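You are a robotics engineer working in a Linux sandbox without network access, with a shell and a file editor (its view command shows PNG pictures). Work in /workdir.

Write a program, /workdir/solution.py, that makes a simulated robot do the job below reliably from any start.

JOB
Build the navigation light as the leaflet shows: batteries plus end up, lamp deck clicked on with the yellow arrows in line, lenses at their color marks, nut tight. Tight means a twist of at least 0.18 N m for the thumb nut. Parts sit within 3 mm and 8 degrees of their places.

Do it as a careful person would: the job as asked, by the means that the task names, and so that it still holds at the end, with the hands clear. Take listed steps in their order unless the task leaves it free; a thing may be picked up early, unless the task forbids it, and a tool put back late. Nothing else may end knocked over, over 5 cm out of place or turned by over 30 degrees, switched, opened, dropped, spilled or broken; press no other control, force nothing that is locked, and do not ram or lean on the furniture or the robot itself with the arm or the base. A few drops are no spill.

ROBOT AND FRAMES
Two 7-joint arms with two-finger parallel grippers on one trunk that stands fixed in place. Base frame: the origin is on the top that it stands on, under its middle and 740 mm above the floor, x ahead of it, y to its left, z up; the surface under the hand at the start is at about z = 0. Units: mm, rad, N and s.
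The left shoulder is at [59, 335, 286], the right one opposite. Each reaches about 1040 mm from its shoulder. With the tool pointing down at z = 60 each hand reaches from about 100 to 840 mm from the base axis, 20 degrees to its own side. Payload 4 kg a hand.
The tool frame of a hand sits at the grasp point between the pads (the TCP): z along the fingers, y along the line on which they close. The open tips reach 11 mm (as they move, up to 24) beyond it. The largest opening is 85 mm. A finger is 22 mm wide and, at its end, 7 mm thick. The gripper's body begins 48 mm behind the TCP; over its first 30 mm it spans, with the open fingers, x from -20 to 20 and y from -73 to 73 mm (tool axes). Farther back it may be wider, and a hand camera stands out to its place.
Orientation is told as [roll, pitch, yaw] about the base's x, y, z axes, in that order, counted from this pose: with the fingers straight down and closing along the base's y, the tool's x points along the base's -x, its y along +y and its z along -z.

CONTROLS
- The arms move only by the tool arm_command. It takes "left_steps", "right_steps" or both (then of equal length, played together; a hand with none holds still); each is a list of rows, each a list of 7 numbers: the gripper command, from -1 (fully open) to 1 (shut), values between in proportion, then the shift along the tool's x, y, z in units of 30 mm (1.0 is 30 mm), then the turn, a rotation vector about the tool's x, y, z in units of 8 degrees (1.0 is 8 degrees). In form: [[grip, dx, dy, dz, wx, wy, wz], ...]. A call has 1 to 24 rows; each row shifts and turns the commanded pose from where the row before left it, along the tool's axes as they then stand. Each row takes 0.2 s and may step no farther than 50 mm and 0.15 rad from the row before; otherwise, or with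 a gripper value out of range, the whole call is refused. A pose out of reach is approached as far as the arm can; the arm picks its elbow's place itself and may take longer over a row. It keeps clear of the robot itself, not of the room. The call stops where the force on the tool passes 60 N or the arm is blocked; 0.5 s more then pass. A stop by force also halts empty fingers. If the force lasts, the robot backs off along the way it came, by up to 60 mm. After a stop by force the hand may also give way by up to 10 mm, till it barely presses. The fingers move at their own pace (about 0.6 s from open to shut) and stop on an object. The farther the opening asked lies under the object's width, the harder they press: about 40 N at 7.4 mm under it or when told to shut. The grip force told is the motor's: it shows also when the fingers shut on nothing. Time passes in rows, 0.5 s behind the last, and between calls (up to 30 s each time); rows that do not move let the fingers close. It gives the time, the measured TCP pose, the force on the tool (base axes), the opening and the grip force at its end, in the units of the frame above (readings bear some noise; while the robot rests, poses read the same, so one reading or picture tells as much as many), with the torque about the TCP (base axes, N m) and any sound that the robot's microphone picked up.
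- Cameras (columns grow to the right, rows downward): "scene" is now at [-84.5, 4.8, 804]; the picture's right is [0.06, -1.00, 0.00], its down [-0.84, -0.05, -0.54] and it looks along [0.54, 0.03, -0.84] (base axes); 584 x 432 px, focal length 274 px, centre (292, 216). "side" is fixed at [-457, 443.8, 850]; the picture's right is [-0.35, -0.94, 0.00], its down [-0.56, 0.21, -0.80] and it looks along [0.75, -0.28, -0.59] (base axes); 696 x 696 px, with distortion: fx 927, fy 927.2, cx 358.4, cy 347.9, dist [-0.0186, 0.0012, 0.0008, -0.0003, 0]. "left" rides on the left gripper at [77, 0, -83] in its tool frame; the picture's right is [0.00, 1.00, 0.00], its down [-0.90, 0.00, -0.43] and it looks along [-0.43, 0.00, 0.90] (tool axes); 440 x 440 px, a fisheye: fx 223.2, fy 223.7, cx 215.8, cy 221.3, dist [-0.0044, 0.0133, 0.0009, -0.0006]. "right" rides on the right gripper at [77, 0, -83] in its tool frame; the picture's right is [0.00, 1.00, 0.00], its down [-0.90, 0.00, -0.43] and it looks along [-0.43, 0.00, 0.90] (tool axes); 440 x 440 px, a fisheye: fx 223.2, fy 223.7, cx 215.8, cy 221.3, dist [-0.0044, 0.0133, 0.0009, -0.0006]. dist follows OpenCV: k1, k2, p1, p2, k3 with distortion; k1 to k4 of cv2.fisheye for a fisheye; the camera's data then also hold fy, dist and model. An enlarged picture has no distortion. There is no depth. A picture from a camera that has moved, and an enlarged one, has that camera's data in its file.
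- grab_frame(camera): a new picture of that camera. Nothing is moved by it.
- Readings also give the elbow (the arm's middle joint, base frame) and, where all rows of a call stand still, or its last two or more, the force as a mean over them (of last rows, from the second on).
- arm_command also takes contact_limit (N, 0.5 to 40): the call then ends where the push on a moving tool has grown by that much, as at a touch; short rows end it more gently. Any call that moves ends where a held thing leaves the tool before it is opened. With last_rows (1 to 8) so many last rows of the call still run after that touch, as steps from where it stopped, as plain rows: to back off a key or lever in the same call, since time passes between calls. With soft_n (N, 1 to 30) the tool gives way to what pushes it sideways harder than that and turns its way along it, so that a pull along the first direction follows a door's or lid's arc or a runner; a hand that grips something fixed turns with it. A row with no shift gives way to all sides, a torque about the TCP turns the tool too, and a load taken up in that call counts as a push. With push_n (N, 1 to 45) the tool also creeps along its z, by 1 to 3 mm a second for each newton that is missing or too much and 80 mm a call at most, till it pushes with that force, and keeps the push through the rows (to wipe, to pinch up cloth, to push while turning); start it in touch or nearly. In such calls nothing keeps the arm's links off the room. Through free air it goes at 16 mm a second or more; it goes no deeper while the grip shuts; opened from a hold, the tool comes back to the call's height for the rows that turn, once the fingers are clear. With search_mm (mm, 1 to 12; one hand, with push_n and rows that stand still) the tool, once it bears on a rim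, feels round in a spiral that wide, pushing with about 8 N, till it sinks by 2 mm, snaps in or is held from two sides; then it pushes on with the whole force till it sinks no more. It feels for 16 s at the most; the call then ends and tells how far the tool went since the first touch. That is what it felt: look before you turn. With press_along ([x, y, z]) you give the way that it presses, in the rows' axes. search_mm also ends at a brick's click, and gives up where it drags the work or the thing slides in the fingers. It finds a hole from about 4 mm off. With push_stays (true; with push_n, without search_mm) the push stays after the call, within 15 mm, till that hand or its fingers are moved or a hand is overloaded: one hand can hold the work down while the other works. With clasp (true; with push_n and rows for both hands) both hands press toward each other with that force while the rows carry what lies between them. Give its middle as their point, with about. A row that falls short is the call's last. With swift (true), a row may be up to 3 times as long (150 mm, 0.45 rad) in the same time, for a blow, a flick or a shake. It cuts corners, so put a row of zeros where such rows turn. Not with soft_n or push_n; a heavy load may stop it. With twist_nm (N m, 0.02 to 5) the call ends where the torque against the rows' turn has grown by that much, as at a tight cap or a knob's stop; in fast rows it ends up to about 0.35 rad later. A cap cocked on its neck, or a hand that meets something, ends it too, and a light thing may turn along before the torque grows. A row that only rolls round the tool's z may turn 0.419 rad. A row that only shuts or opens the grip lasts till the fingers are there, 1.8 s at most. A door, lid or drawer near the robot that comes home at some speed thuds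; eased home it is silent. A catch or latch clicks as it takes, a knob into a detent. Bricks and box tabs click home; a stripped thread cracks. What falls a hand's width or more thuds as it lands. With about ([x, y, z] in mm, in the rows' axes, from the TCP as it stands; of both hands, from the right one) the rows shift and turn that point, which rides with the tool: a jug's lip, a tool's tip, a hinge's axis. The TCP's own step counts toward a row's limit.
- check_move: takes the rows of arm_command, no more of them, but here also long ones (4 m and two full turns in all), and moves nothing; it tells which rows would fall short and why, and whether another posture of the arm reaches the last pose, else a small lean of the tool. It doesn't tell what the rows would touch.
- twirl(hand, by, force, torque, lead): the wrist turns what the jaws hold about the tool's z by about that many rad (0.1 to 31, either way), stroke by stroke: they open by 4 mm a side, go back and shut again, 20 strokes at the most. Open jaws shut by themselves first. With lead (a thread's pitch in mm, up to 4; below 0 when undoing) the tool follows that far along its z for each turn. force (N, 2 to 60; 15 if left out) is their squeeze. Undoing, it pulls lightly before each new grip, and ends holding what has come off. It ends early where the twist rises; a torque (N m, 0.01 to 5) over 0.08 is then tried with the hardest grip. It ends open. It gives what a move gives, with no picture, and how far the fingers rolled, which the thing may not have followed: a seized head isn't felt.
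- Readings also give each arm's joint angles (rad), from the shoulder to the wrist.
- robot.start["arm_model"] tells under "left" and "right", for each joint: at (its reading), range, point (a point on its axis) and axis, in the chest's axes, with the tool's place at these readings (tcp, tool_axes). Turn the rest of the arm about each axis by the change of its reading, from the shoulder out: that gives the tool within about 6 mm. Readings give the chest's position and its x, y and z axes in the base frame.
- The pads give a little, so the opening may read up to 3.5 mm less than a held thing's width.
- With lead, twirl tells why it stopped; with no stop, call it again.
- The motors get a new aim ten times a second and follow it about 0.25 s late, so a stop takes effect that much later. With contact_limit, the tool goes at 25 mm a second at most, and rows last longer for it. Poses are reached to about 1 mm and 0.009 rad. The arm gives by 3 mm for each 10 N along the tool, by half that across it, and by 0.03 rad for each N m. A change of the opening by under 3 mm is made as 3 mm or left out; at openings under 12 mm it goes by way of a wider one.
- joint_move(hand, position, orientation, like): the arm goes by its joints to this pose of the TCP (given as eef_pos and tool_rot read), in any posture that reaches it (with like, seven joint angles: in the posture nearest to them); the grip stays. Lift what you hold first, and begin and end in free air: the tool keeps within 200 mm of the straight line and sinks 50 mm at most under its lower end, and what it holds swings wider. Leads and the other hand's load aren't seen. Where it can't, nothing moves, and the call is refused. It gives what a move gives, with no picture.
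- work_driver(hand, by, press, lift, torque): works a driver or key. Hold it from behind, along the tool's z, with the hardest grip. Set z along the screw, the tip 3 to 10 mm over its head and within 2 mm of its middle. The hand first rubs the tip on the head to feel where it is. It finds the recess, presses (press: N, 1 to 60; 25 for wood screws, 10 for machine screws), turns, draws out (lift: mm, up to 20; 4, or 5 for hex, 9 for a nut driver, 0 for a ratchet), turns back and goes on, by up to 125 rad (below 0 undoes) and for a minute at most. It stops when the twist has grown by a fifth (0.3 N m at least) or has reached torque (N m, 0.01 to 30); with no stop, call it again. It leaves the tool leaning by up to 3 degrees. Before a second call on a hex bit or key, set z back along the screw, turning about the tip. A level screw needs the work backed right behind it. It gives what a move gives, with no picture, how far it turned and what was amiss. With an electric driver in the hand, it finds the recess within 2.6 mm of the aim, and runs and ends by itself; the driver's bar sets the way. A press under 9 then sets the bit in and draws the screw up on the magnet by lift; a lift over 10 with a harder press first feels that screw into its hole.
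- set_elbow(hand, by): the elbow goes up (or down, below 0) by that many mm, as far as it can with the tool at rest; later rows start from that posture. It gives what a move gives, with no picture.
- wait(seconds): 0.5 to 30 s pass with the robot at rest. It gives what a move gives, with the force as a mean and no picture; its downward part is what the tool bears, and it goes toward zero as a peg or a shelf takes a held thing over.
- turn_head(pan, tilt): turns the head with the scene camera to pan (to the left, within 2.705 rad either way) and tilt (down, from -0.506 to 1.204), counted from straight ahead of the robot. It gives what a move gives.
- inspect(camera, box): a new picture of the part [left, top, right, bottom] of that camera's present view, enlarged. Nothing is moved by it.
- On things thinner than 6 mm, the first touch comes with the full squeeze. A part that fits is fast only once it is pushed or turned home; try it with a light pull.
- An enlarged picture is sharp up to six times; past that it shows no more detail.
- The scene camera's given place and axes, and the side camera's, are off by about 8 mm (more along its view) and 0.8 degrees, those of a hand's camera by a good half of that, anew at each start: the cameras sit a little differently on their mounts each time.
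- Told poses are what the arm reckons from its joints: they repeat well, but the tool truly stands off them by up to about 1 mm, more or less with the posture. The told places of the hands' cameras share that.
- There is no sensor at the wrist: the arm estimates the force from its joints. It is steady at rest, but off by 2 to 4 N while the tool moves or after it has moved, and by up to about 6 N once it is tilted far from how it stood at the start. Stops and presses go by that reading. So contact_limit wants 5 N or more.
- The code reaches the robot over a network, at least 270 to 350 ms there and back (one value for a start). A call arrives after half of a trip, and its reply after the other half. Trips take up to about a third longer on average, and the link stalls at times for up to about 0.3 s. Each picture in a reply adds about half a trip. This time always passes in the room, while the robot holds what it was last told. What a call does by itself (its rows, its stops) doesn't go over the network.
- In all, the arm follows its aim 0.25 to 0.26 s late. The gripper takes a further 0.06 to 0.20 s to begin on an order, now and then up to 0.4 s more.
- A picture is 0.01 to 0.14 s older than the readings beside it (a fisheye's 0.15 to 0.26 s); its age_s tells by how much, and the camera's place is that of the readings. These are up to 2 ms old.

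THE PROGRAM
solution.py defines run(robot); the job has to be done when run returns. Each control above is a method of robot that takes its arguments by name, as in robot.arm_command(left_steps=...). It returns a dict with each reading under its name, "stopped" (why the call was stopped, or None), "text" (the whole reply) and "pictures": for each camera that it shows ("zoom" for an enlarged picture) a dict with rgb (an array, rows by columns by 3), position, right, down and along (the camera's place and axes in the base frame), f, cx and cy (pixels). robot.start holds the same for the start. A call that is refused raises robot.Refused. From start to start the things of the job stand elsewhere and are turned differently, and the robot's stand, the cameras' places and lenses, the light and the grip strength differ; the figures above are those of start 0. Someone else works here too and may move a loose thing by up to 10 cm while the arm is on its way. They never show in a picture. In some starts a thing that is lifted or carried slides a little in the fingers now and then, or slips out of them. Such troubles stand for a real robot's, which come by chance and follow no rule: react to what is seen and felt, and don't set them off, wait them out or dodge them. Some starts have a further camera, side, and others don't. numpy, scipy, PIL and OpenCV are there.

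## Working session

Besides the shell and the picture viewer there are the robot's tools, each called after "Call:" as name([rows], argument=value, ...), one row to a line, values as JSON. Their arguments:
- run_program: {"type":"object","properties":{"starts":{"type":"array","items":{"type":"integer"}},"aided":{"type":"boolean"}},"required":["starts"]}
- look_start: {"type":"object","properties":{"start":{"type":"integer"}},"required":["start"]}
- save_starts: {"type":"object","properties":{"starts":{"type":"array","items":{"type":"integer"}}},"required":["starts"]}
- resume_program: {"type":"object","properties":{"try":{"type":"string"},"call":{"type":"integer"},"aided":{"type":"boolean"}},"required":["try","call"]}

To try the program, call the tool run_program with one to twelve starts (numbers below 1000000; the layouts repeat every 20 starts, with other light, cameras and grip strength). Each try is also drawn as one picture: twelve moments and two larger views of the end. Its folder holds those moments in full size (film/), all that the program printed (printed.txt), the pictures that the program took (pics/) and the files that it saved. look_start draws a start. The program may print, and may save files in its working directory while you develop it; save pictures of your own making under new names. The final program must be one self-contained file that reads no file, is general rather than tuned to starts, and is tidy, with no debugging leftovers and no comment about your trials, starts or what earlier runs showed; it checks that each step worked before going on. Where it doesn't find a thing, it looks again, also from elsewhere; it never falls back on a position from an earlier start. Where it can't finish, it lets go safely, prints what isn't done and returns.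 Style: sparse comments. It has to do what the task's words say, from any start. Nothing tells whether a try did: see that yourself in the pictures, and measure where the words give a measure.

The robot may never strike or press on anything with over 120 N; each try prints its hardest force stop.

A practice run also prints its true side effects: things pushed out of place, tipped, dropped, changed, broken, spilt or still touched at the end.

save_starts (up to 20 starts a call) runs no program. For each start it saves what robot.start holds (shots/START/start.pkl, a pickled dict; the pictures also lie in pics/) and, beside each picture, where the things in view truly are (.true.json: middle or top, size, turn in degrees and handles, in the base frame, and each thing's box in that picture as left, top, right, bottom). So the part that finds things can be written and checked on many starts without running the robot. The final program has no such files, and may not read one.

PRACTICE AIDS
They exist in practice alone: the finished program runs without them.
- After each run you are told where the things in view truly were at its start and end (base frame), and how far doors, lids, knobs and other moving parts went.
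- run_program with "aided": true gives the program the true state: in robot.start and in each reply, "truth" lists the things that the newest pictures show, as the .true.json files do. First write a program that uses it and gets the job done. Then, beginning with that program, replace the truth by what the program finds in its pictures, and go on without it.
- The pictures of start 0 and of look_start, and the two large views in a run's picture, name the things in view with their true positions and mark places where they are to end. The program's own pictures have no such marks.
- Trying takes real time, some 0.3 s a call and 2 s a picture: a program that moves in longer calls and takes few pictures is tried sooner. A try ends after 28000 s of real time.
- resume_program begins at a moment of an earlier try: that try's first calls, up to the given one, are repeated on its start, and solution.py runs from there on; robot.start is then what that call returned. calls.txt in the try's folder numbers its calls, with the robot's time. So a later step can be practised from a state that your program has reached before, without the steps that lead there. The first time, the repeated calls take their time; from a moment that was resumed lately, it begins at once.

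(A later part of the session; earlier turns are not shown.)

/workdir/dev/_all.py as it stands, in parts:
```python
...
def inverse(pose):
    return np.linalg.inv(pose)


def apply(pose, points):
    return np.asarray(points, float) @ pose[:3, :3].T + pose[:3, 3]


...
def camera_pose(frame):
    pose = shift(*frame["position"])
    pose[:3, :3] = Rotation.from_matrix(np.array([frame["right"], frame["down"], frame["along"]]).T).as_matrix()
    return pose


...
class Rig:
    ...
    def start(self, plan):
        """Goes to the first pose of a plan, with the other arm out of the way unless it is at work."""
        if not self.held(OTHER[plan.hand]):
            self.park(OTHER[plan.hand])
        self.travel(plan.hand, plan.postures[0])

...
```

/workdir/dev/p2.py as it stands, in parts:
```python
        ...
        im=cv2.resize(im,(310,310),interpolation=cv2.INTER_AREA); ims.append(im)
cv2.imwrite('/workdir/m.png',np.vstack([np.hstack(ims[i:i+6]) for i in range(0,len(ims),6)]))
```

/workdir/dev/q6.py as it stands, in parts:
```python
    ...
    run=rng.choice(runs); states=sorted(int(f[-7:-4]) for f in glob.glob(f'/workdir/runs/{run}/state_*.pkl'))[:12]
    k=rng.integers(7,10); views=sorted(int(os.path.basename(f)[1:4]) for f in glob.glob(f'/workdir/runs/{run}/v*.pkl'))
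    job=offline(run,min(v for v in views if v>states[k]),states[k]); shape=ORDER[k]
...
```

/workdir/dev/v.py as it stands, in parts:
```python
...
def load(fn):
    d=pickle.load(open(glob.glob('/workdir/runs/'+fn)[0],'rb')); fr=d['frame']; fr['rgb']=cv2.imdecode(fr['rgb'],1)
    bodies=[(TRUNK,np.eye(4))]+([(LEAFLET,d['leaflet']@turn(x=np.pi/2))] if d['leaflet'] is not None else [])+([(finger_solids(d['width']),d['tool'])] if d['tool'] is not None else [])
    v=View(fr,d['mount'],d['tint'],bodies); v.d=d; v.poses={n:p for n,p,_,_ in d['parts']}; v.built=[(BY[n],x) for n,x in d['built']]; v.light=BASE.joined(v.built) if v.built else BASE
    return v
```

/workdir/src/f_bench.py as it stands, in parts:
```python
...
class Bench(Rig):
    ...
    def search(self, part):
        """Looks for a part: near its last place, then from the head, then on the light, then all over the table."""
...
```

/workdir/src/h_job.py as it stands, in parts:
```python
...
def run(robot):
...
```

```bash
cd /workdir/dev; cat > sh.py <<'X'
# sh.py RUN x y z [from] : views that show a point
from v import *
import os
def near(run,pt,lo,hi,n,reach=90):
    out=[]
    for f in sorted(glob.glob(f'/workdir/runs/{run}/v*.pkl'),key=lambda f:int(os.path.basename(f)[1:].split('_')[0])):
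        k=int(os.path.basename(f)[1:].split('_')[0])
        if not lo<=k<=hi: continue
        d=pickle.load(open(f,'rb')); fr=d['frame']; T=camera_pose(fr)@d['mount']; l=apply(inverse(T),pt)
        if l[2]<10: continue
        u=fr['f']*l[:2]/l[2]+(fr['cx'],fr['cy']); im=cv2.imdecode(fr['rgb'],1)[...,::-1]
        if not(15<u[0]<im.shape[1]-15 and 15<u[1]<im.shape[0]-15): continue
        s=320/(2*reach*fr['f']/l[2]); im=cv2.warpAffine(im,np.array([[s,0,160-s*u[0]],[0,s,160-s*u[1]]]),(320,320),flags=cv2.INTER_CUBIC)
        cv2.putText(im,f'{run[-3:]}:{k}',(5,20),0,.7,(0,255,255),2); out.append(im)
        if len(out)==n: break
    return out+[np.zeros((320,320,3),'u1')]*(n-len(out))
def sheet(rows): cv2.imwrite('/workdir/m.png',np.vstack([np.hstack(r) for r in rows]))
X
for r in 126 125 127; do n=$(grep -n DROP ../runs/045_start$r/log.txt | tail -1 | cut -d: -f1); head -n $n ../runs/045_start$r/log.txt | grep '^  #' | tail -1 | cut -c1-20; grep leaflet ../runs/045_start$r/log.txt; done; grep -n -A14 'pick lamp deck right False cost 2.15' ../runs/045_start127/log.txt | cut -c1-200;  grep -n -A34 'pick lamp deck right True cost 0.45' ../runs/045_start127/log.txt | grep '#' | head -3 | cut -c1-100
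```

```text
  #495 [990.2] arm_c
leaflet (498.1 -92.2 0.0|y-178.9 t0.0)
  #401 [865.2] arm_c
leaflet (371.7 -185.1 0.0|y-177.3 t0.0)
  #239 [461.2] arm_c
leaflet (505.0 24.1 0.0|y178.9 t0.0)
326:pick lamp deck right False cost 2.15 tool (187.7 302.9 30.8|y-52.3 t60.5) goal (220.0 195.0 0.0|y0.0 t0.0)
327-  #292 [575.7] joint r  p[183.9, 229.1, 332.6] r[0.6, 0.929, -0.92] F[2.6, 0.4, 0.7] Tz0.49 w0.0/26.4  
328-  #293 [579.0] joint r  p[183.4, 229.0, 72.0] r[0.606, 0.93, -0.914] F[3.3, 0.4, -0.4] Tz0.67 w0.0/27.0  
329-  #294 [580.6] arm_c r  p[183.3, 229.2, 72.3] r[0.606, 0.93, -0.914] F[3.3, 0.5, -0.3] Tz0.67 w78.8/0.1  
330-   measure lamp deck 0.51 (183.4 333.7 30.4|y-80.8 t88.5) was (183.3 332.9 30.4|y-81.9 t88.5) 
331-  #296 [583.6] arm_c r  p[187.8, 275.5, 47.1] r[0.606, 0.932, -0.897] F[2.4, -0.6, -0.1] Tz0.46 w78.8/0.0  
332-  #297 [585.8] arm_c r {'contact_limit': 9} p[187.8, 303.6, 31.7] r[0.606, 0.932, -0.897] F[2.0, -0.9, 2.5] Tz0.41 w78.8/0.3  
333-  #298 [587.7] arm_c r  p[187.6, 303.5, 31.4] r[0.609, 0.93, -0.894] F[3.3, -0.4, 0.2] Tz0.55 w60.8/44.3  
334-  #299 [589.4] arm_c r  p[187.6, 303.2, 103.4] r[0.608, 0.928, -0.894] F[2.9, 1.4, -1.1] Tz0.37 w60.8/44.0  
335-  #300 [593.1] joint r  p[132.8, 175.0, 54.5] r[0.59, 0.133, -0.134] F[1.9, 0.6, 0.1] Tz0.31 w60.8/44.2  
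336-  #301 [596.4] joint r  p[219.6, 195.1, 103.3] r[0.002, -0.524, 0.696] F[0.5, -0.2, -1.3] Tz0.0 w60.8/44.3  
337-   grip lamp deck q0.11 [0.1 0.1 0.0|-0.0 -0.0 0.0] 
338-   grip lamp deck q0.13 [1.3 0.9 -0.3|0.0 1.8 -1.0] 
339-   grip lamp deck q0.19 [-0.2 0.7 -1.1|0.1 -25.9 0.2] 
340-   grip lamp deck q0.16 [3.1 0.5 -3.0|0.1 -12.8 1.2] 
354-  #307 [605.1] joint r  p[125.3, 175.0, 161.1] r[0.004, -0.522, 0.698] F[1.4, -0.1, 0.7] Tz0.04 
355-  #308 [608.6] joint r  p[220.7, 195.1, 159.7] r[-0.003, 0.002, 0.349] F[-0.8, 0.5, 0.9] Tz0.03 
356-  #309 [610.0] arm_c r  p[219.7, 195.0, 159.6] r[-0.003, 0.0, 0.349] F[-0.1, 0.4, 0.7] Tz0.03 w2
```

```bash
cd /workdir/dev; python - <<'X'
from sh import *
sheet([near('045_start126',(506,-66,8),496,560,5),near('045_start125',(403,75,26),402,470,5),near('045_start127',(175,300,30),280,303,5),near('045_start127',(212,180,26),303,330,5)])
X
```

```text
(no output)
```

View /workdir/m.png

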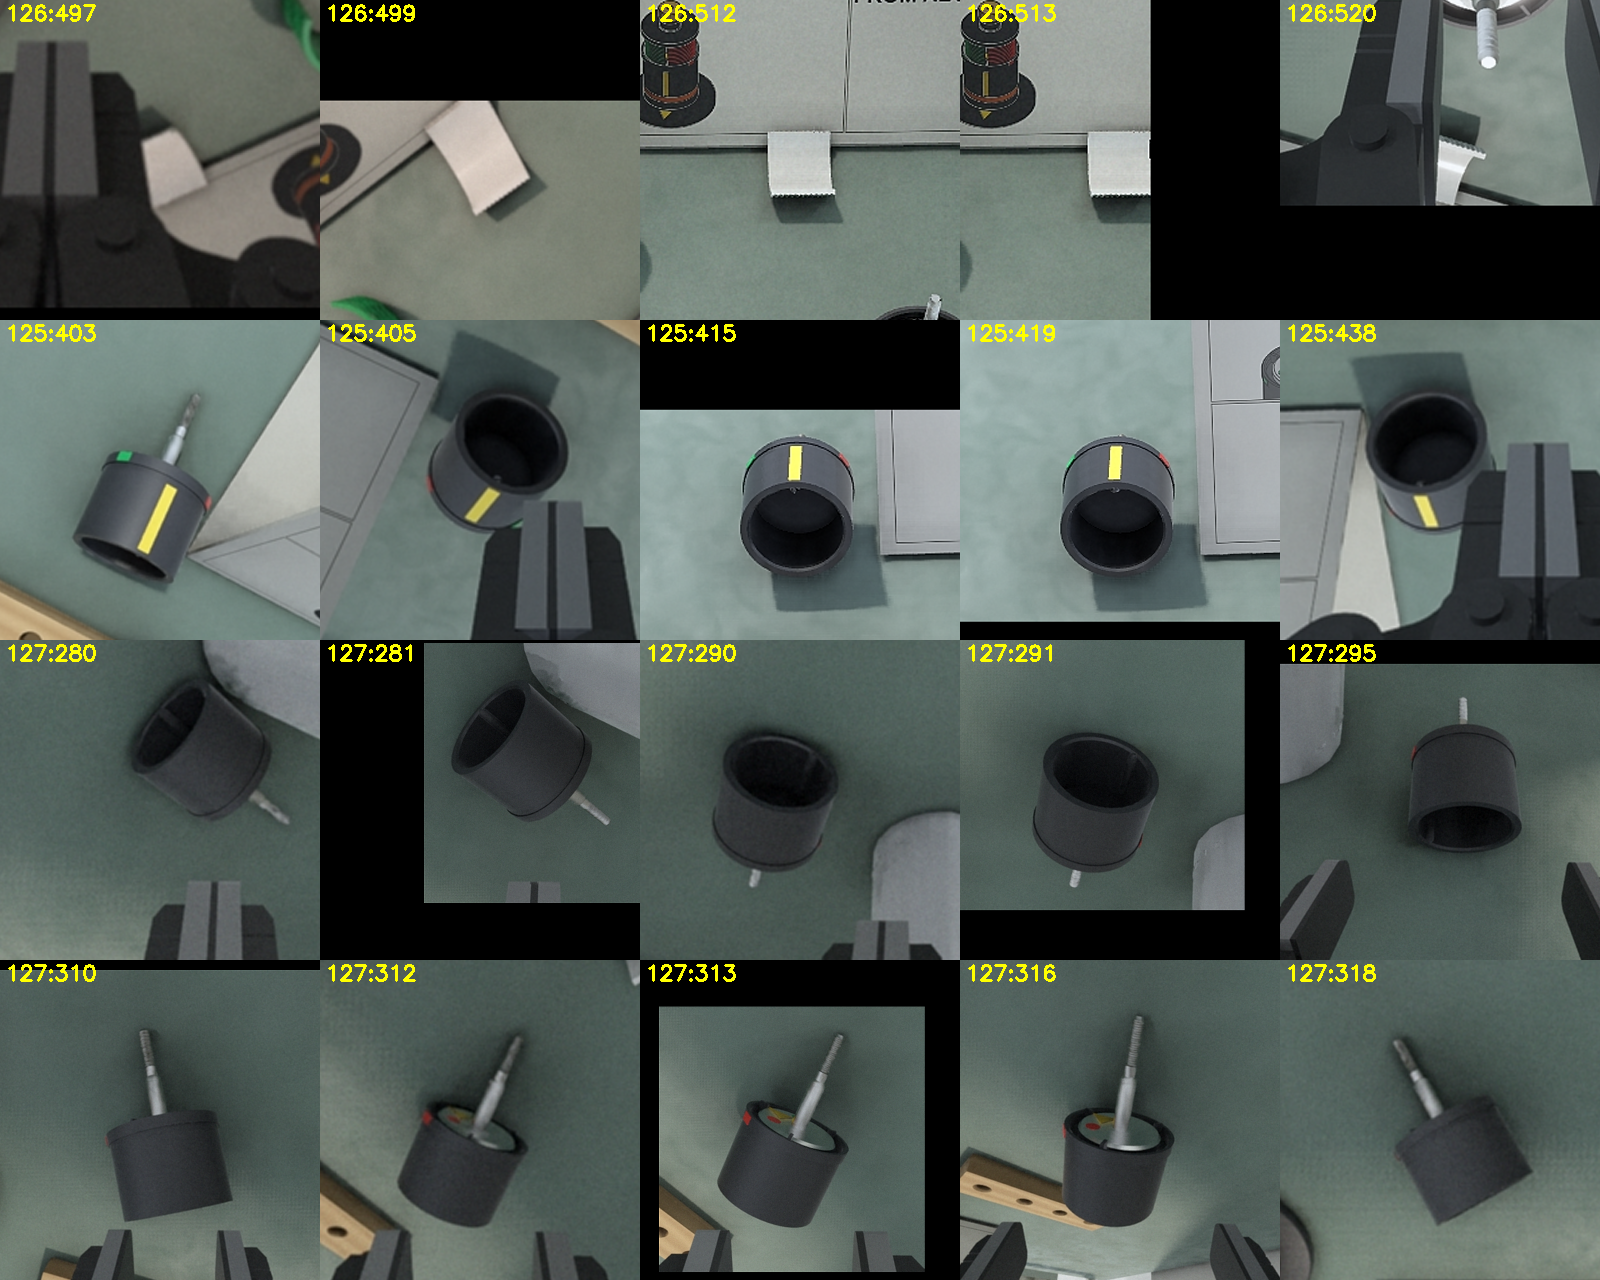

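```bash
cd /workdir; n=$(grep -n DROP runs/045_start123/log.txt | head -1 | cut -d: -f1); tail -n +$n runs/045_start123/log.txt | cut -c1-200 | head -30; python - <<'X'
import glob,json,re,numpy as np
T={}
for s in range(20):
    for f in glob.glob(f'shots/{s}/pics/*.true.json'):
        d=json.load(open(f)); d=d if isinstance(d,list) else d.get('things',d)
        for t in d:
            if 'leaflet' in t['name']: T[s]=t
for f in sorted(glob.glob('runs/04[2345]_*/log.txt')):
    s=int(re.search(r'start(\d+)',f)[1]); L=open(f).read(); m=re.search(r'leaflet \((\S+) (\S+) \S+\|y(\S+)',L); o=re.search(r'survey offset \[array\(\[\s*([-\d.]+)\s*,\s*([-\d.]+)',L)
    if not m or s%20 not in T: print(s,m,s%20 in T); continue
    p=np.array([float(m[1]),float(m[2])])+(np.array([float(o[1]),float(o[2])]) if o else 0); t=T[s%20]; c=np.array(t.get('centre') or t.get('middle'))[:2]
    print(s,(c-p).round(),float(m[3]),t.get('yaw'),end=' | ')
X
```

```text
DROP battery [176.13 111.85  96.41] 32.05390698566793
SETBACK the battery slipped (test)
search battery [176.13 111.85  96.41]
  #59 [121.1] joint r  p[198.9, 72.5, 249.6] r[-0.002, -0.004, 2.096] F[-1.2, 2.1, 0.0] Tz-0.15 w0.0/29.9  
  #61 [131.9] joint r  p[153.5, 150.9, 249.8] r[0.0, -0.004, -1.045] F[0.0, 1.9, -0.2] Tz-0.02 w0.0/30.2  
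  #63 [137.4] joint r  p[511.1, -329.2, 643.6] r[0.588, 0.564, -2.248] F[-1.9, -0.6, 0.5] Tz0.12 w0.0/29.9  
   seen green lens 1.08 (321.7 13.0 -0.0|y-157.1 t0.0) was (321.7 13.1 -0.0|y-156.9 t0.0)
   seen battery 1.00 (221.4 258.4 -0.0|y-0.0 t0.0) was (221.4 258.5 -0.0|y-0.0 t0.0)
   seen red lens 1.00 (369.7 54.9 -0.0|y-163.6 t0.0) was (369.7 54.9 -0.0|y-163.7 t0.0)
   seen battery 0.92 (251.8 194.0 -0.0|y-0.0 t0.0) was (251.7 194.0 -0.0|y0.0 t0.0)
   seen battery 0.91 (231.1 95.9 -0.0|y0.0 t0.0) was (230.9 95.8 -0.0|y0.0 t0.0)
   seen thumb nut 0.90 (347.3 -104.6 -0.0|y-0.0 t0.0) was (347.3 -104.6 -0.0|y0.0 t0.0)
   seen lid 0.88 (264.3 -248.7 -0.0|y-0.0 t0.0) was (264.1 -248.4 -0.0|y-0.0 t0.0)
   seen cell block 0.86 (313.7 218.0 -0.0|y90.4 t0.0) was (313.7 218.0 -0.0|y90.4 t0.0)
   seen lamp deck 0.72 (169.5 -41.6 30.4|y-92.8 t88.5) was (169.2 -41.7 30.4|y-93.3 t88.5)
   seen white lens 0.70 (453.9 314.0 -0.0|y-45.8 t0.0) was (454.0 314.2 -0.0|y-47.1 t0.0)
   seen battery 0.68 (249.3 -4.7 6.9|y124.0 t90.0) was None
   seen lamp ring 0.68 (59.5 -138.2 -0.0|y-0.0 t0.0) was (59.5 -138.3 -0.0|y-0.0 t0.0)
   seen base 0.67 (145.5 125.9 -0.0|y99.3 t0.0) was (147.1 125.4 0.0|y98.9 t0.0)
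pick battery left False cost 2.06 tool (234.0 15.0 23.2|y-142.3 t0.0) goal (243.3 -147.5 6.9|y30.0 t90.0)
  #82 [164.3] joint l  p[233.6, 15.5, 107.7] r[0.003, 0.001, -2.484] F[-0.4, -0.3, 1.7] Tz0.11 w85.2/0.0  
  #83 [165.6] arm_c l  p[234.0, 15.3, 107.9] r[0.005, 0.002, -2.482] F[-0.4, -0.4, 1.5] Tz0.09 w68.4/0.0  
   measure battery 0.77 (251.0 -7.9 6.9|y-47.7 t90.0) was (249.3 -4.7 6.9|y124.0 t90.0) 
  #85 [167.6] arm_c l  p[236.2, 12.0, 55.8] r[-0.007, 0.0, -2.491] F[-0.2, 0.0, 2.5] Tz0.24 w68.4/0.0  
  #86 [170.1] arm_c l {'contact_limit': 9} p[236.7, 11.3, 30.0] r[-0.009, 0.0, -2.491] F[-0.4, -0.7, 5.3] Tz0.2 w68.4/0.6 STOP:stopped in row 7 (left hand): the force on the tool changed by as much as
  #87 [171.5] arm_c l  p[236.1, 12.0, 115.7] r[-0.003, 0.0, -2.491] F[-0.4, 0.3, -0.6] Tz-0.06 w68.4/0.0  
SETBACK the fingers met something over the battery
pick battery right True cost 1.25 tool (236.7 93.8 59.0|y-20.0 t0.0) goal (156.7 117.9 18.0|y-35.7 t0.0)
  #88 [175.8] joint l  p[510.6, 329.2, 644.3] r[0.787, -0.089, -1.478] F[1.3, 0.3, 0.2] Tz0.16 w68.4/0.1  
  #89 [179.7] joint r  p[236.1, 93.6, 143.6] r[0.0, 0.002, -0.349] F[0.5, 1.0, 0.1] Tz0.06 w0.0/29.9  
100 [ -11. -102.] 87.7 178.0 | 101 [86. -0.] 178.5 -92.0 | 102 [98. -0.] 180.0 -92.0 | 103 [86. -2.] 180.0 -89.0 | 104 [89.  1.] 178.9 -90.0 | 105 [91. 10.] -177.7 -88.0 | 106 [87. -5.] -179.2 -89.0 | 107 [90.  4.] -179.6 -90.0 | 108 [92.  5.] 178.5 -91.0 | 109 [93.  9.] -175.4 -87.0 | 110 [90.  9.] -176.9 -88.0 | 111 [96.  8.] -176.5 -87.0 | 102 [98. -0.] -179.2 -92.0 | 112 [99.  6.] -178.1 -91.0 | 113 [94. 20.] -168.5 -81.0 | 114 [95. -8.] 176.1 -93.0 | 115 [88. -4.] 178.1 -94.0 | 116 [ 92. -18.] 173.1 -95.0 | 117 [94. 12.] -175.0 -86.0 | 118 [95. -4.] 174.6 -97.0 | 119 [96.  1.] -176.9 -88.0 | 120 [   6.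 -104.] 87.7 178.0 | 121 [95.  4.] 180.0 -92.0 | 122 [91. 10.] 179.2 -92.0 | 114 [93. -2.] 175.4 -93.0 | 123 [103.   5.] -177.7 -89.0 | 124 [93.  2.] -179.2 -90.0 | 125 [92.  5.] -177.3 -88.0 | 126 [108.   5.] -177.3 -89.0 | 127 [88. -1.] 178.9 -90.0 | 128 [90.  7.] -179.6 -91.0 | 129 [100.   4.] -175.0 -87.0 | 114 [97. -9.] 176.5 -93.0 | 123 [100.   3.] -178.5 -89.0 | 125 [92.  4.] -177.3 -88.0 | 126 [109.   2.] -178.9 -89.0 | 127 [89. -1.] 178.9 -90.0 | 128 [90.  6.] -179.6 -91.0 | 
```

```bash
cd /workdir; ls; wc -l src/*.py solution.py; cat mk.py
```

```text
__pycache__
dev
m.png
m2.png
mk.py
mk.sh
mont.py
pics
runs
shots
solution.py
src
src_old1
src_old2
start0
    81 src/a_base.py
   132 src/b_arm.py
   189 src/c_shape.py
   348 src/d_vision.py
   264 src/e_rig.py
   275 src/f_bench.py
   414 src/g_hands.py
   345 src/h_job.py
  2147 solution.py
  4195 total
#!/usr/bin/env python3
# mk.py [stop N] [resume state.pkl] [extra file] | final
import sys,glob,base64,py_compile,re
a=sys.argv[1:]; src=''.join(open(f).read() for f in sorted(glob.glob('/workdir/src/[a-h]_*.py')))
if a==['final']:
    src=''.join(l for l in src.splitlines(True) if not l.rstrip().endswith('# dbg'))
else:
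    o=dict(zip(a[::2],a[1::2]))
    src+=open('/workdir/dev/dbg.py').read()+f"\nSTOP={o.get('stop')}\nRESUME={base64.b64encode(open(o['resume'],'rb').read()) if 'resume' in o else None!r}\n"
    if 'extra' in o: src+=open(o['extra']).read()
open('/workdir/solution.py','w').write(src); py_compile.compile('/workdir/solution.py',doraise=True)
```

```bash
cd /workdir; cat src/a_base.py src/c_shape.py
```

```text
"""Builds the navigation light: batteries, seal ring, lamp deck, lamp ring, lenses, lid, thumb nut.

Lengths are in mm and angles in rad. Poses are 4 x 4 matrices in the base frame.
"""
import warnings

import cv2
import numpy as np
from scipy.optimize import least_squares
from scipy.spatial.transform import Rotation

HANDS = ("left", "right")
OTHER = {"left": "right", "right": "left"}
COLOURS = ("table", "dark", "white", "red", "green", "blue", "yellow", "orange", "wood", "steel", "mirror", "led", "hand", "grey", "cell")
DEG = np.pi / 180
UP = np.array([0.0, 0.0, 1.0])


class Setback(Exception):
    """A step did not work; it may be tried again."""


class Refusal(Setback):
    """The robot would not carry out a call."""


class Missing(Setback):
    """A part was looked for everywhere, in vain."""


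def shift(x=0.0, y=0.0, z=0.0):
    pose = np.eye(4)
    pose[:3, 3] = x, y, z
    return pose


def turn(x=0.0, y=0.0, z=0.0):
    pose = np.eye(4)
    pose[:3, :3] = Rotation.from_rotvec([x, y, z]).as_matrix()
    return pose


def inverse(pose):
    return np.linalg.inv(pose)


def apply(pose, points):
    return np.asarray(points, float) @ pose[:3, :3].T + pose[:3, 3]


def unit(v):
    return v / np.maximum(np.linalg.norm(v, axis=-1, keepdims=True), 1e-9)


def wrap(angle):
    return (angle + np.pi) % (2 * np.pi) - np.pi


def heading(v):
    return np.arctan2(v[1], v[0])


def tilt(pose):
    return np.arccos(np.clip(pose[2, 2], -1, 1))


def difference(a, b):
    """Distance and angle between two poses."""
    return np.linalg.norm(a[:3, 3] - b[:3, 3]), Rotation.from_matrix(a[:3, :3].T @ b[:3, :3]).magnitude()


def circle(count):
    return np.arange(count) * 2 * np.pi / count


def polar(radius, angle):
    return radius * np.stack([np.cos(angle), np.sin(angle)], -1)


DOWN = turn(y=np.pi)



# ---------------------------------------------------------------- shapes

def chord(eye, rays, x, y, radius):
    """Where rays enter and leave an upright cylinder."""
    offset = eye[:2] - (x, y)
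    square = np.maximum((rays[:, :2] ** 2).sum(1), 1e-12)
    middle = -(rays[:, :2] @ offset) / square
    spread = middle ** 2 - (offset @ offset - radius ** 2) / square
    half = np.where(spread > 0, np.sqrt(np.abs(spread)), -1.0)
    return middle - half, middle + half


class Solid:
    """A flat figure drawn out along z: a convex polygon, or a disc or sector with round bores."""

    def __init__(self, colour, low, high, radius=0.0, bore=0.0, at=(0, 0), span=0.0, corners=(), holes=()):
        self.colour, self.low, self.high = COLOURS.index(colour), low, high
        self.radius, self.at, self.span = radius, np.array(at, float), span or np.pi
        self.bores = list(holes) + ([(*at, bore)] if bore else [])
        self.planes = [(UP, high), (-UP, -low)]
        self.corners = np.array(corners, float).reshape(-1, 2)
        sides = list(zip(self.corners, np.roll(self.corners, -1, 0)))
        if span:
            ends = polar(1, np.array([-span, span]))
            sides = [(bore * ends[0], radius * ends[0]), (radius * ends[1], bore * ends[1])]
            self.corners = np.vstack(sides)
        points, tangents = [], []
        for a, b in sides:
            normal = np.array([b[1] - a[1], a[0] - b[0], 0])
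            self.planes.append((normal, normal[:2] @ a))
            points.append(a + spaced(np.linalg.norm(b - a))[:, None] * (b - a))
            tangents.append(np.tile(unit(b - a), (len(points[-1]), 1)))
        for x, y, r in self.bores + ([(*at, radius)] if radius else []):
            angles = (2 * spaced(2 * self.span * r + 15) - 1) * self.span
            points.append(polar(r, angles) + (x, y))
            tangents.append(polar(1, angles + np.pi / 2))
        self.loop = np.c_[np.vstack(points), np.vstack(tangents)]
        self.hull = np.vstack([np.insert(self.loop[:, :2], 2, z, axis=1) for z in (low, high)])
        self.mark = high - low < 0.3

    def depth(self, eye, rays):
        near, far = np.zeros(len(rays)), np.full(len(rays), np.inf)
        for normal, offset in self.planes:
            slope = rays @ normal + 1e-12
            crossing = (offset - eye @ normal) / slope
            near = np.where(slope < 0, np.maximum(near, crossing), near)
            far = np.where(slope > 0, np.minimum(far, crossing), far)
        if self.radius:
            enter, leave = chord(eye, rays, *self.at, self.radius)
            near, far = np.maximum(near, enter), np.minimum(far, leave)
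        for bore in self.bores:
            enter, leave = chord(eye, rays, *bore)
            near = np.where((near > enter) & (near < leave), leave, near)
        return np.where(near < far, near, np.inf)

    def edges(self, eye):
        """Rows of a point and its tangent, on the rims and on the outline as seen from eye."""
        levels = (self.high, self.low) if self.high - self.low > 1 else (self.high,)
        rows = [np.insert(self.loop, [2, 4], [z, 0], axis=1) for z in levels]
        posts, toward = list(self.corners), eye[:2] - self.at
        if 0 < self.radius < np.linalg.norm(toward):
            angles = heading(toward) + np.array([-1, 1]) * np.arccos(self.radius / np.linalg.norm(toward))
            posts += list(self.at + polar(self.radius, angles[np.abs(wrap(angles)) <= self.span]))
        if self.high - self.low > 3:
            rows += [[(*post, z, 0, 0, 1) for z in self.low + spaced(self.high - self.low) * (self.high - self.low)]
                     for post in posts]
        return np.vstack(rows)


class Placed:
    """A solid at a pose within a larger shape."""

    def __init__(self, solid, pose):
        self.solid, self.pose, self.back = solid, pose, inverse(pose)
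        self.colour, self.mark, self.hull = solid.colour, solid.mark, apply(pose, solid.hull)

    def depth(self, eye, rays):
        return self.solid.depth(apply(self.back, eye), rays @ self.pose[:3, :3])

    def edges(self, eye):
        rows = self.solid.edges(apply(self.back, eye))
        return np.c_[apply(self.pose, rows[:, :3]), rows[:, 3:] @ self.pose[:3, :3].T]


def spaced(length):
    count = int(length / 2.5) + 1
    return (np.arange(count) + 0.5) / count


def box(x0, x1, y0, y1):
    return [(x0, y0), (x1, y0), (x1, y1), (x0, y1)]


def cast(bodies, eye, rays):
    """Depth and colour of what each ray meets first, among bodies of (solids, pose)."""
    nearest, colour = np.full(len(rays), np.inf), np.zeros(len(rays), int)
    for solids, pose in bodies:
        local_eye, local_rays = (eye - pose[:3, 3]) @ pose[:3, :3], rays @ pose[:3, :3]
        for solid in solids:
            depth = solid.depth(local_eye, local_rays)
            colour[depth < nearest] = solid.colour
            nearest = np.minimum(nearest, depth)
    return nearest, colour


def finger_solids(opening):
    tip, half = tip_reach(opening), opening / 2
    solids = [Solid("hand", -130, -46, corners=box(-21, 21, -66, 66))]
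    for side in (-1, 1):
        for width, inner, outer, low, high in ((11.6, -0.2, 7.6, tip - 39, tip + 0.6), (10.6, 5, 13.5, tip - 48, tip - 5.5),
                                               (20, 1, 34, -60, tip - 41)):
            solids.append(Solid("hand", low, high, corners=box(-width, width, *sorted(side * (half + np.array([inner, outer]))))))
    return solids


def ring(radius, levels, count, size, span=0.0):
    angles = np.linspace(-span, span, count) if span else circle(count)
    return [(*polar(radius, angle), z, size) for z in levels for angle in angles]


class Shape:
    """A kind of part, with z along its axis. Its rests are the poses in which it stays on the table."""

    def __init__(self, name, solids, balls, key, area, pitches, turns=1, count=1, ease=1.0, pieces=()):
        self.name, self.solids, self.key, self.area = name, solids, key, area
        self.turns, self.count, self.ease, self.pieces = turns, count, ease, pieces
        self.balls = np.array(balls, float)
        self.hull = np.vstack([solid.hull for solid in solids])
        self.centre = (self.hull.min(0) + self.hull.max(0)) / 2
        self.size = np.linalg.norm(self.hull - self.centre, axis=1).max()
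        self.rests = [self.resting(turn(y=pitch * DEG)) for pitch in pitches]

    def shown(self, pose):
        """Its solids; without the painted marks when it lies on its side, where its roll isn't known."""
        return [solid for solid in self.solids if pose[2, 2] > 0.5 or not solid.mark]

    def resting(self, pose):
        """The pose moved so that the part's middle is over the origin and the part is on the table."""
        lowest = apply(pose, self.hull)[:, 2].min() if pose[2, 2] < 1 else 0
        return shift(*-apply(pose, self.centre)[:2], -lowest) @ pose

    def upturned(self, pose):
        return pose @ shift(z=2 * self.centre[2]) @ turn(x=np.pi)

    def placed_balls(self, pose):
        return np.c_[apply(pose, self.balls[:, :3]), self.balls[:, 3]]

    def joined(self, pieces):
        """This shape with further shapes on it, given with their poses."""
        solids = self.solids + [Placed(solid, pose) for shape, pose in pieces for solid in shape.solids]
        balls = np.vstack([self.balls] + [shape.placed_balls(pose) for shape, pose in pieces])
        return Shape(self.name, solids, balls, self.key, (1500, 15000), [0], self.turns, pieces=[shape for shape, _ in pieces])


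def lens_shape(colour, span):
    return Shape(colour + " lens", [Solid(colour, 0, 35.8, 27.6, 24.45, span=span)], ring(26, (6, 18, 30), 5, 7, span - 0.15),
                 colour, (70, 2600), (0, 90, -90), turns=24, ease=0.9 if colour == "white" else 1.1)


HOLES = polar(13.8, circle(4) + np.pi / 4)
BASE = Shape("base", [Solid("dark", 0.5, 10, 49.9), Solid("dark", 15.8, 24.2, 30.5),
                      Solid("dark", 24.2, 44, 25.1, holes=[(*hole, 7.5) for hole in HOLES]),
                      Solid("yellow", 12.7, 12.9, corners=[(34.3, -7.2), (47.2, 0), (34.3, 7.2)])],
             ring(40, [3], 12, 12) + ring(15, [33], 6, 13), "dark", (2600, 13000), [0], turns=36)
BATTERY = Shape("battery", [Solid("blue", 0, 33.1, 7), Solid("yellow", 33.1, 47.5, 7), Solid("steel", 47.5, 48.5, 6.9),
                            Solid("steel", 49.1, 50, 2.5)],
                ring(0, (6, 19, 31, 44), 1, 8), "cell", (50, 1100), (0, 90), count=4, ease=1.2)
SEAL = Shape("seal ring", [Solid("orange", 0, 8, 30.45, 25.6)], ring(28, [4], 16, 6), "orange", (250, 2400), [0])
DECK = Shape("lamp deck", [Solid("dark", 0, 41.7, 30.4, 26.3), Solid("dark", 41.7, 48, 31.5, 28.4),
                           Solid("dark", 42, 42.9, 28), Solid("mirror", 48.7, 49.6, 22.2),
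                           Solid("steel", 49.6, 78, 4.5), Solid("steel", 78, 104, 3),
                           Solid("yellow", 49.6, 49.8, corners=[(9, -7.2), (22.4, 0), (9, 7.2)]),
                           Solid("red", 49.6, 49.8, 4.2, at=polar(16, 0.982)),
                           Solid("green", 49.6, 49.8, 4.2, at=polar(16, -0.982))],
             ring(20, (11, 37), 8, 14) + ring(0, (58, 71, 84, 97), 1, 7), "dark", (1200, 5500), (0, 88.5), turns=24)
LAMP = Shape("lamp ring", [Solid("led", 0.5, 19.7, 9, 4.9)], ring(0, [10], 1, 13), "led", (90, 750), (0, 90), ease=0.85)
LENSES = [lens_shape("white", 64.1 * DEG), lens_shape("green", 52.6 * DEG), lens_shape("red", 52.6 * DEG)]
LID = Shape("lid", [Solid("dark", 0, 5.5, 31.6), Solid("dark", 7.6, 16.4, 11.05, 3.5)],
            ring(23, [4], 8, 11) + ring(0, [8], 1, 13), "dark", (1300, 4800), (0, 180))
NUT = Shape("thumb nut", [Solid("yellow", 5.1, 13.5, 12.8), Solid("yellow", 3.7, 15, 12, 3.3), Solid("yellow", 0, 3.7, 7.4, 3.3)],
            ring(0, [8], 1, 15), "yellow", (200, 1000), (0, 180, 90))
BLOCK = Shape("cell block", [Solid("wood", 0, 18, corners=box(-80, 80, -22, 22), holes=[(x, 0, 7.5) for x in (-57, -19, 19, 57)])],
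              [(x, y, 7, 15) for x in np.linspace(-69, 69, 7) for y in (-11, 11)], "wood", (2500, 12000), [0], turns=24)
LEAFLET = [Solid("white", -210, 210, corners=[(0, 0), (-135, 265), (-193, 0)])]
TRUNK = [Solid("hand", 0, 60, 48), Solid("hand", 60, 120, corners=box(-80, 70, -26, 26)),
         Solid("hand", 0, 330, 45, at=(60, 335)), Solid("hand", 0, 330, 45, at=(60, -335))]
SHAPES = [BLOCK, BASE, DECK, LID, SEAL, *LENSES, BATTERY, NUT, LAMP]
```

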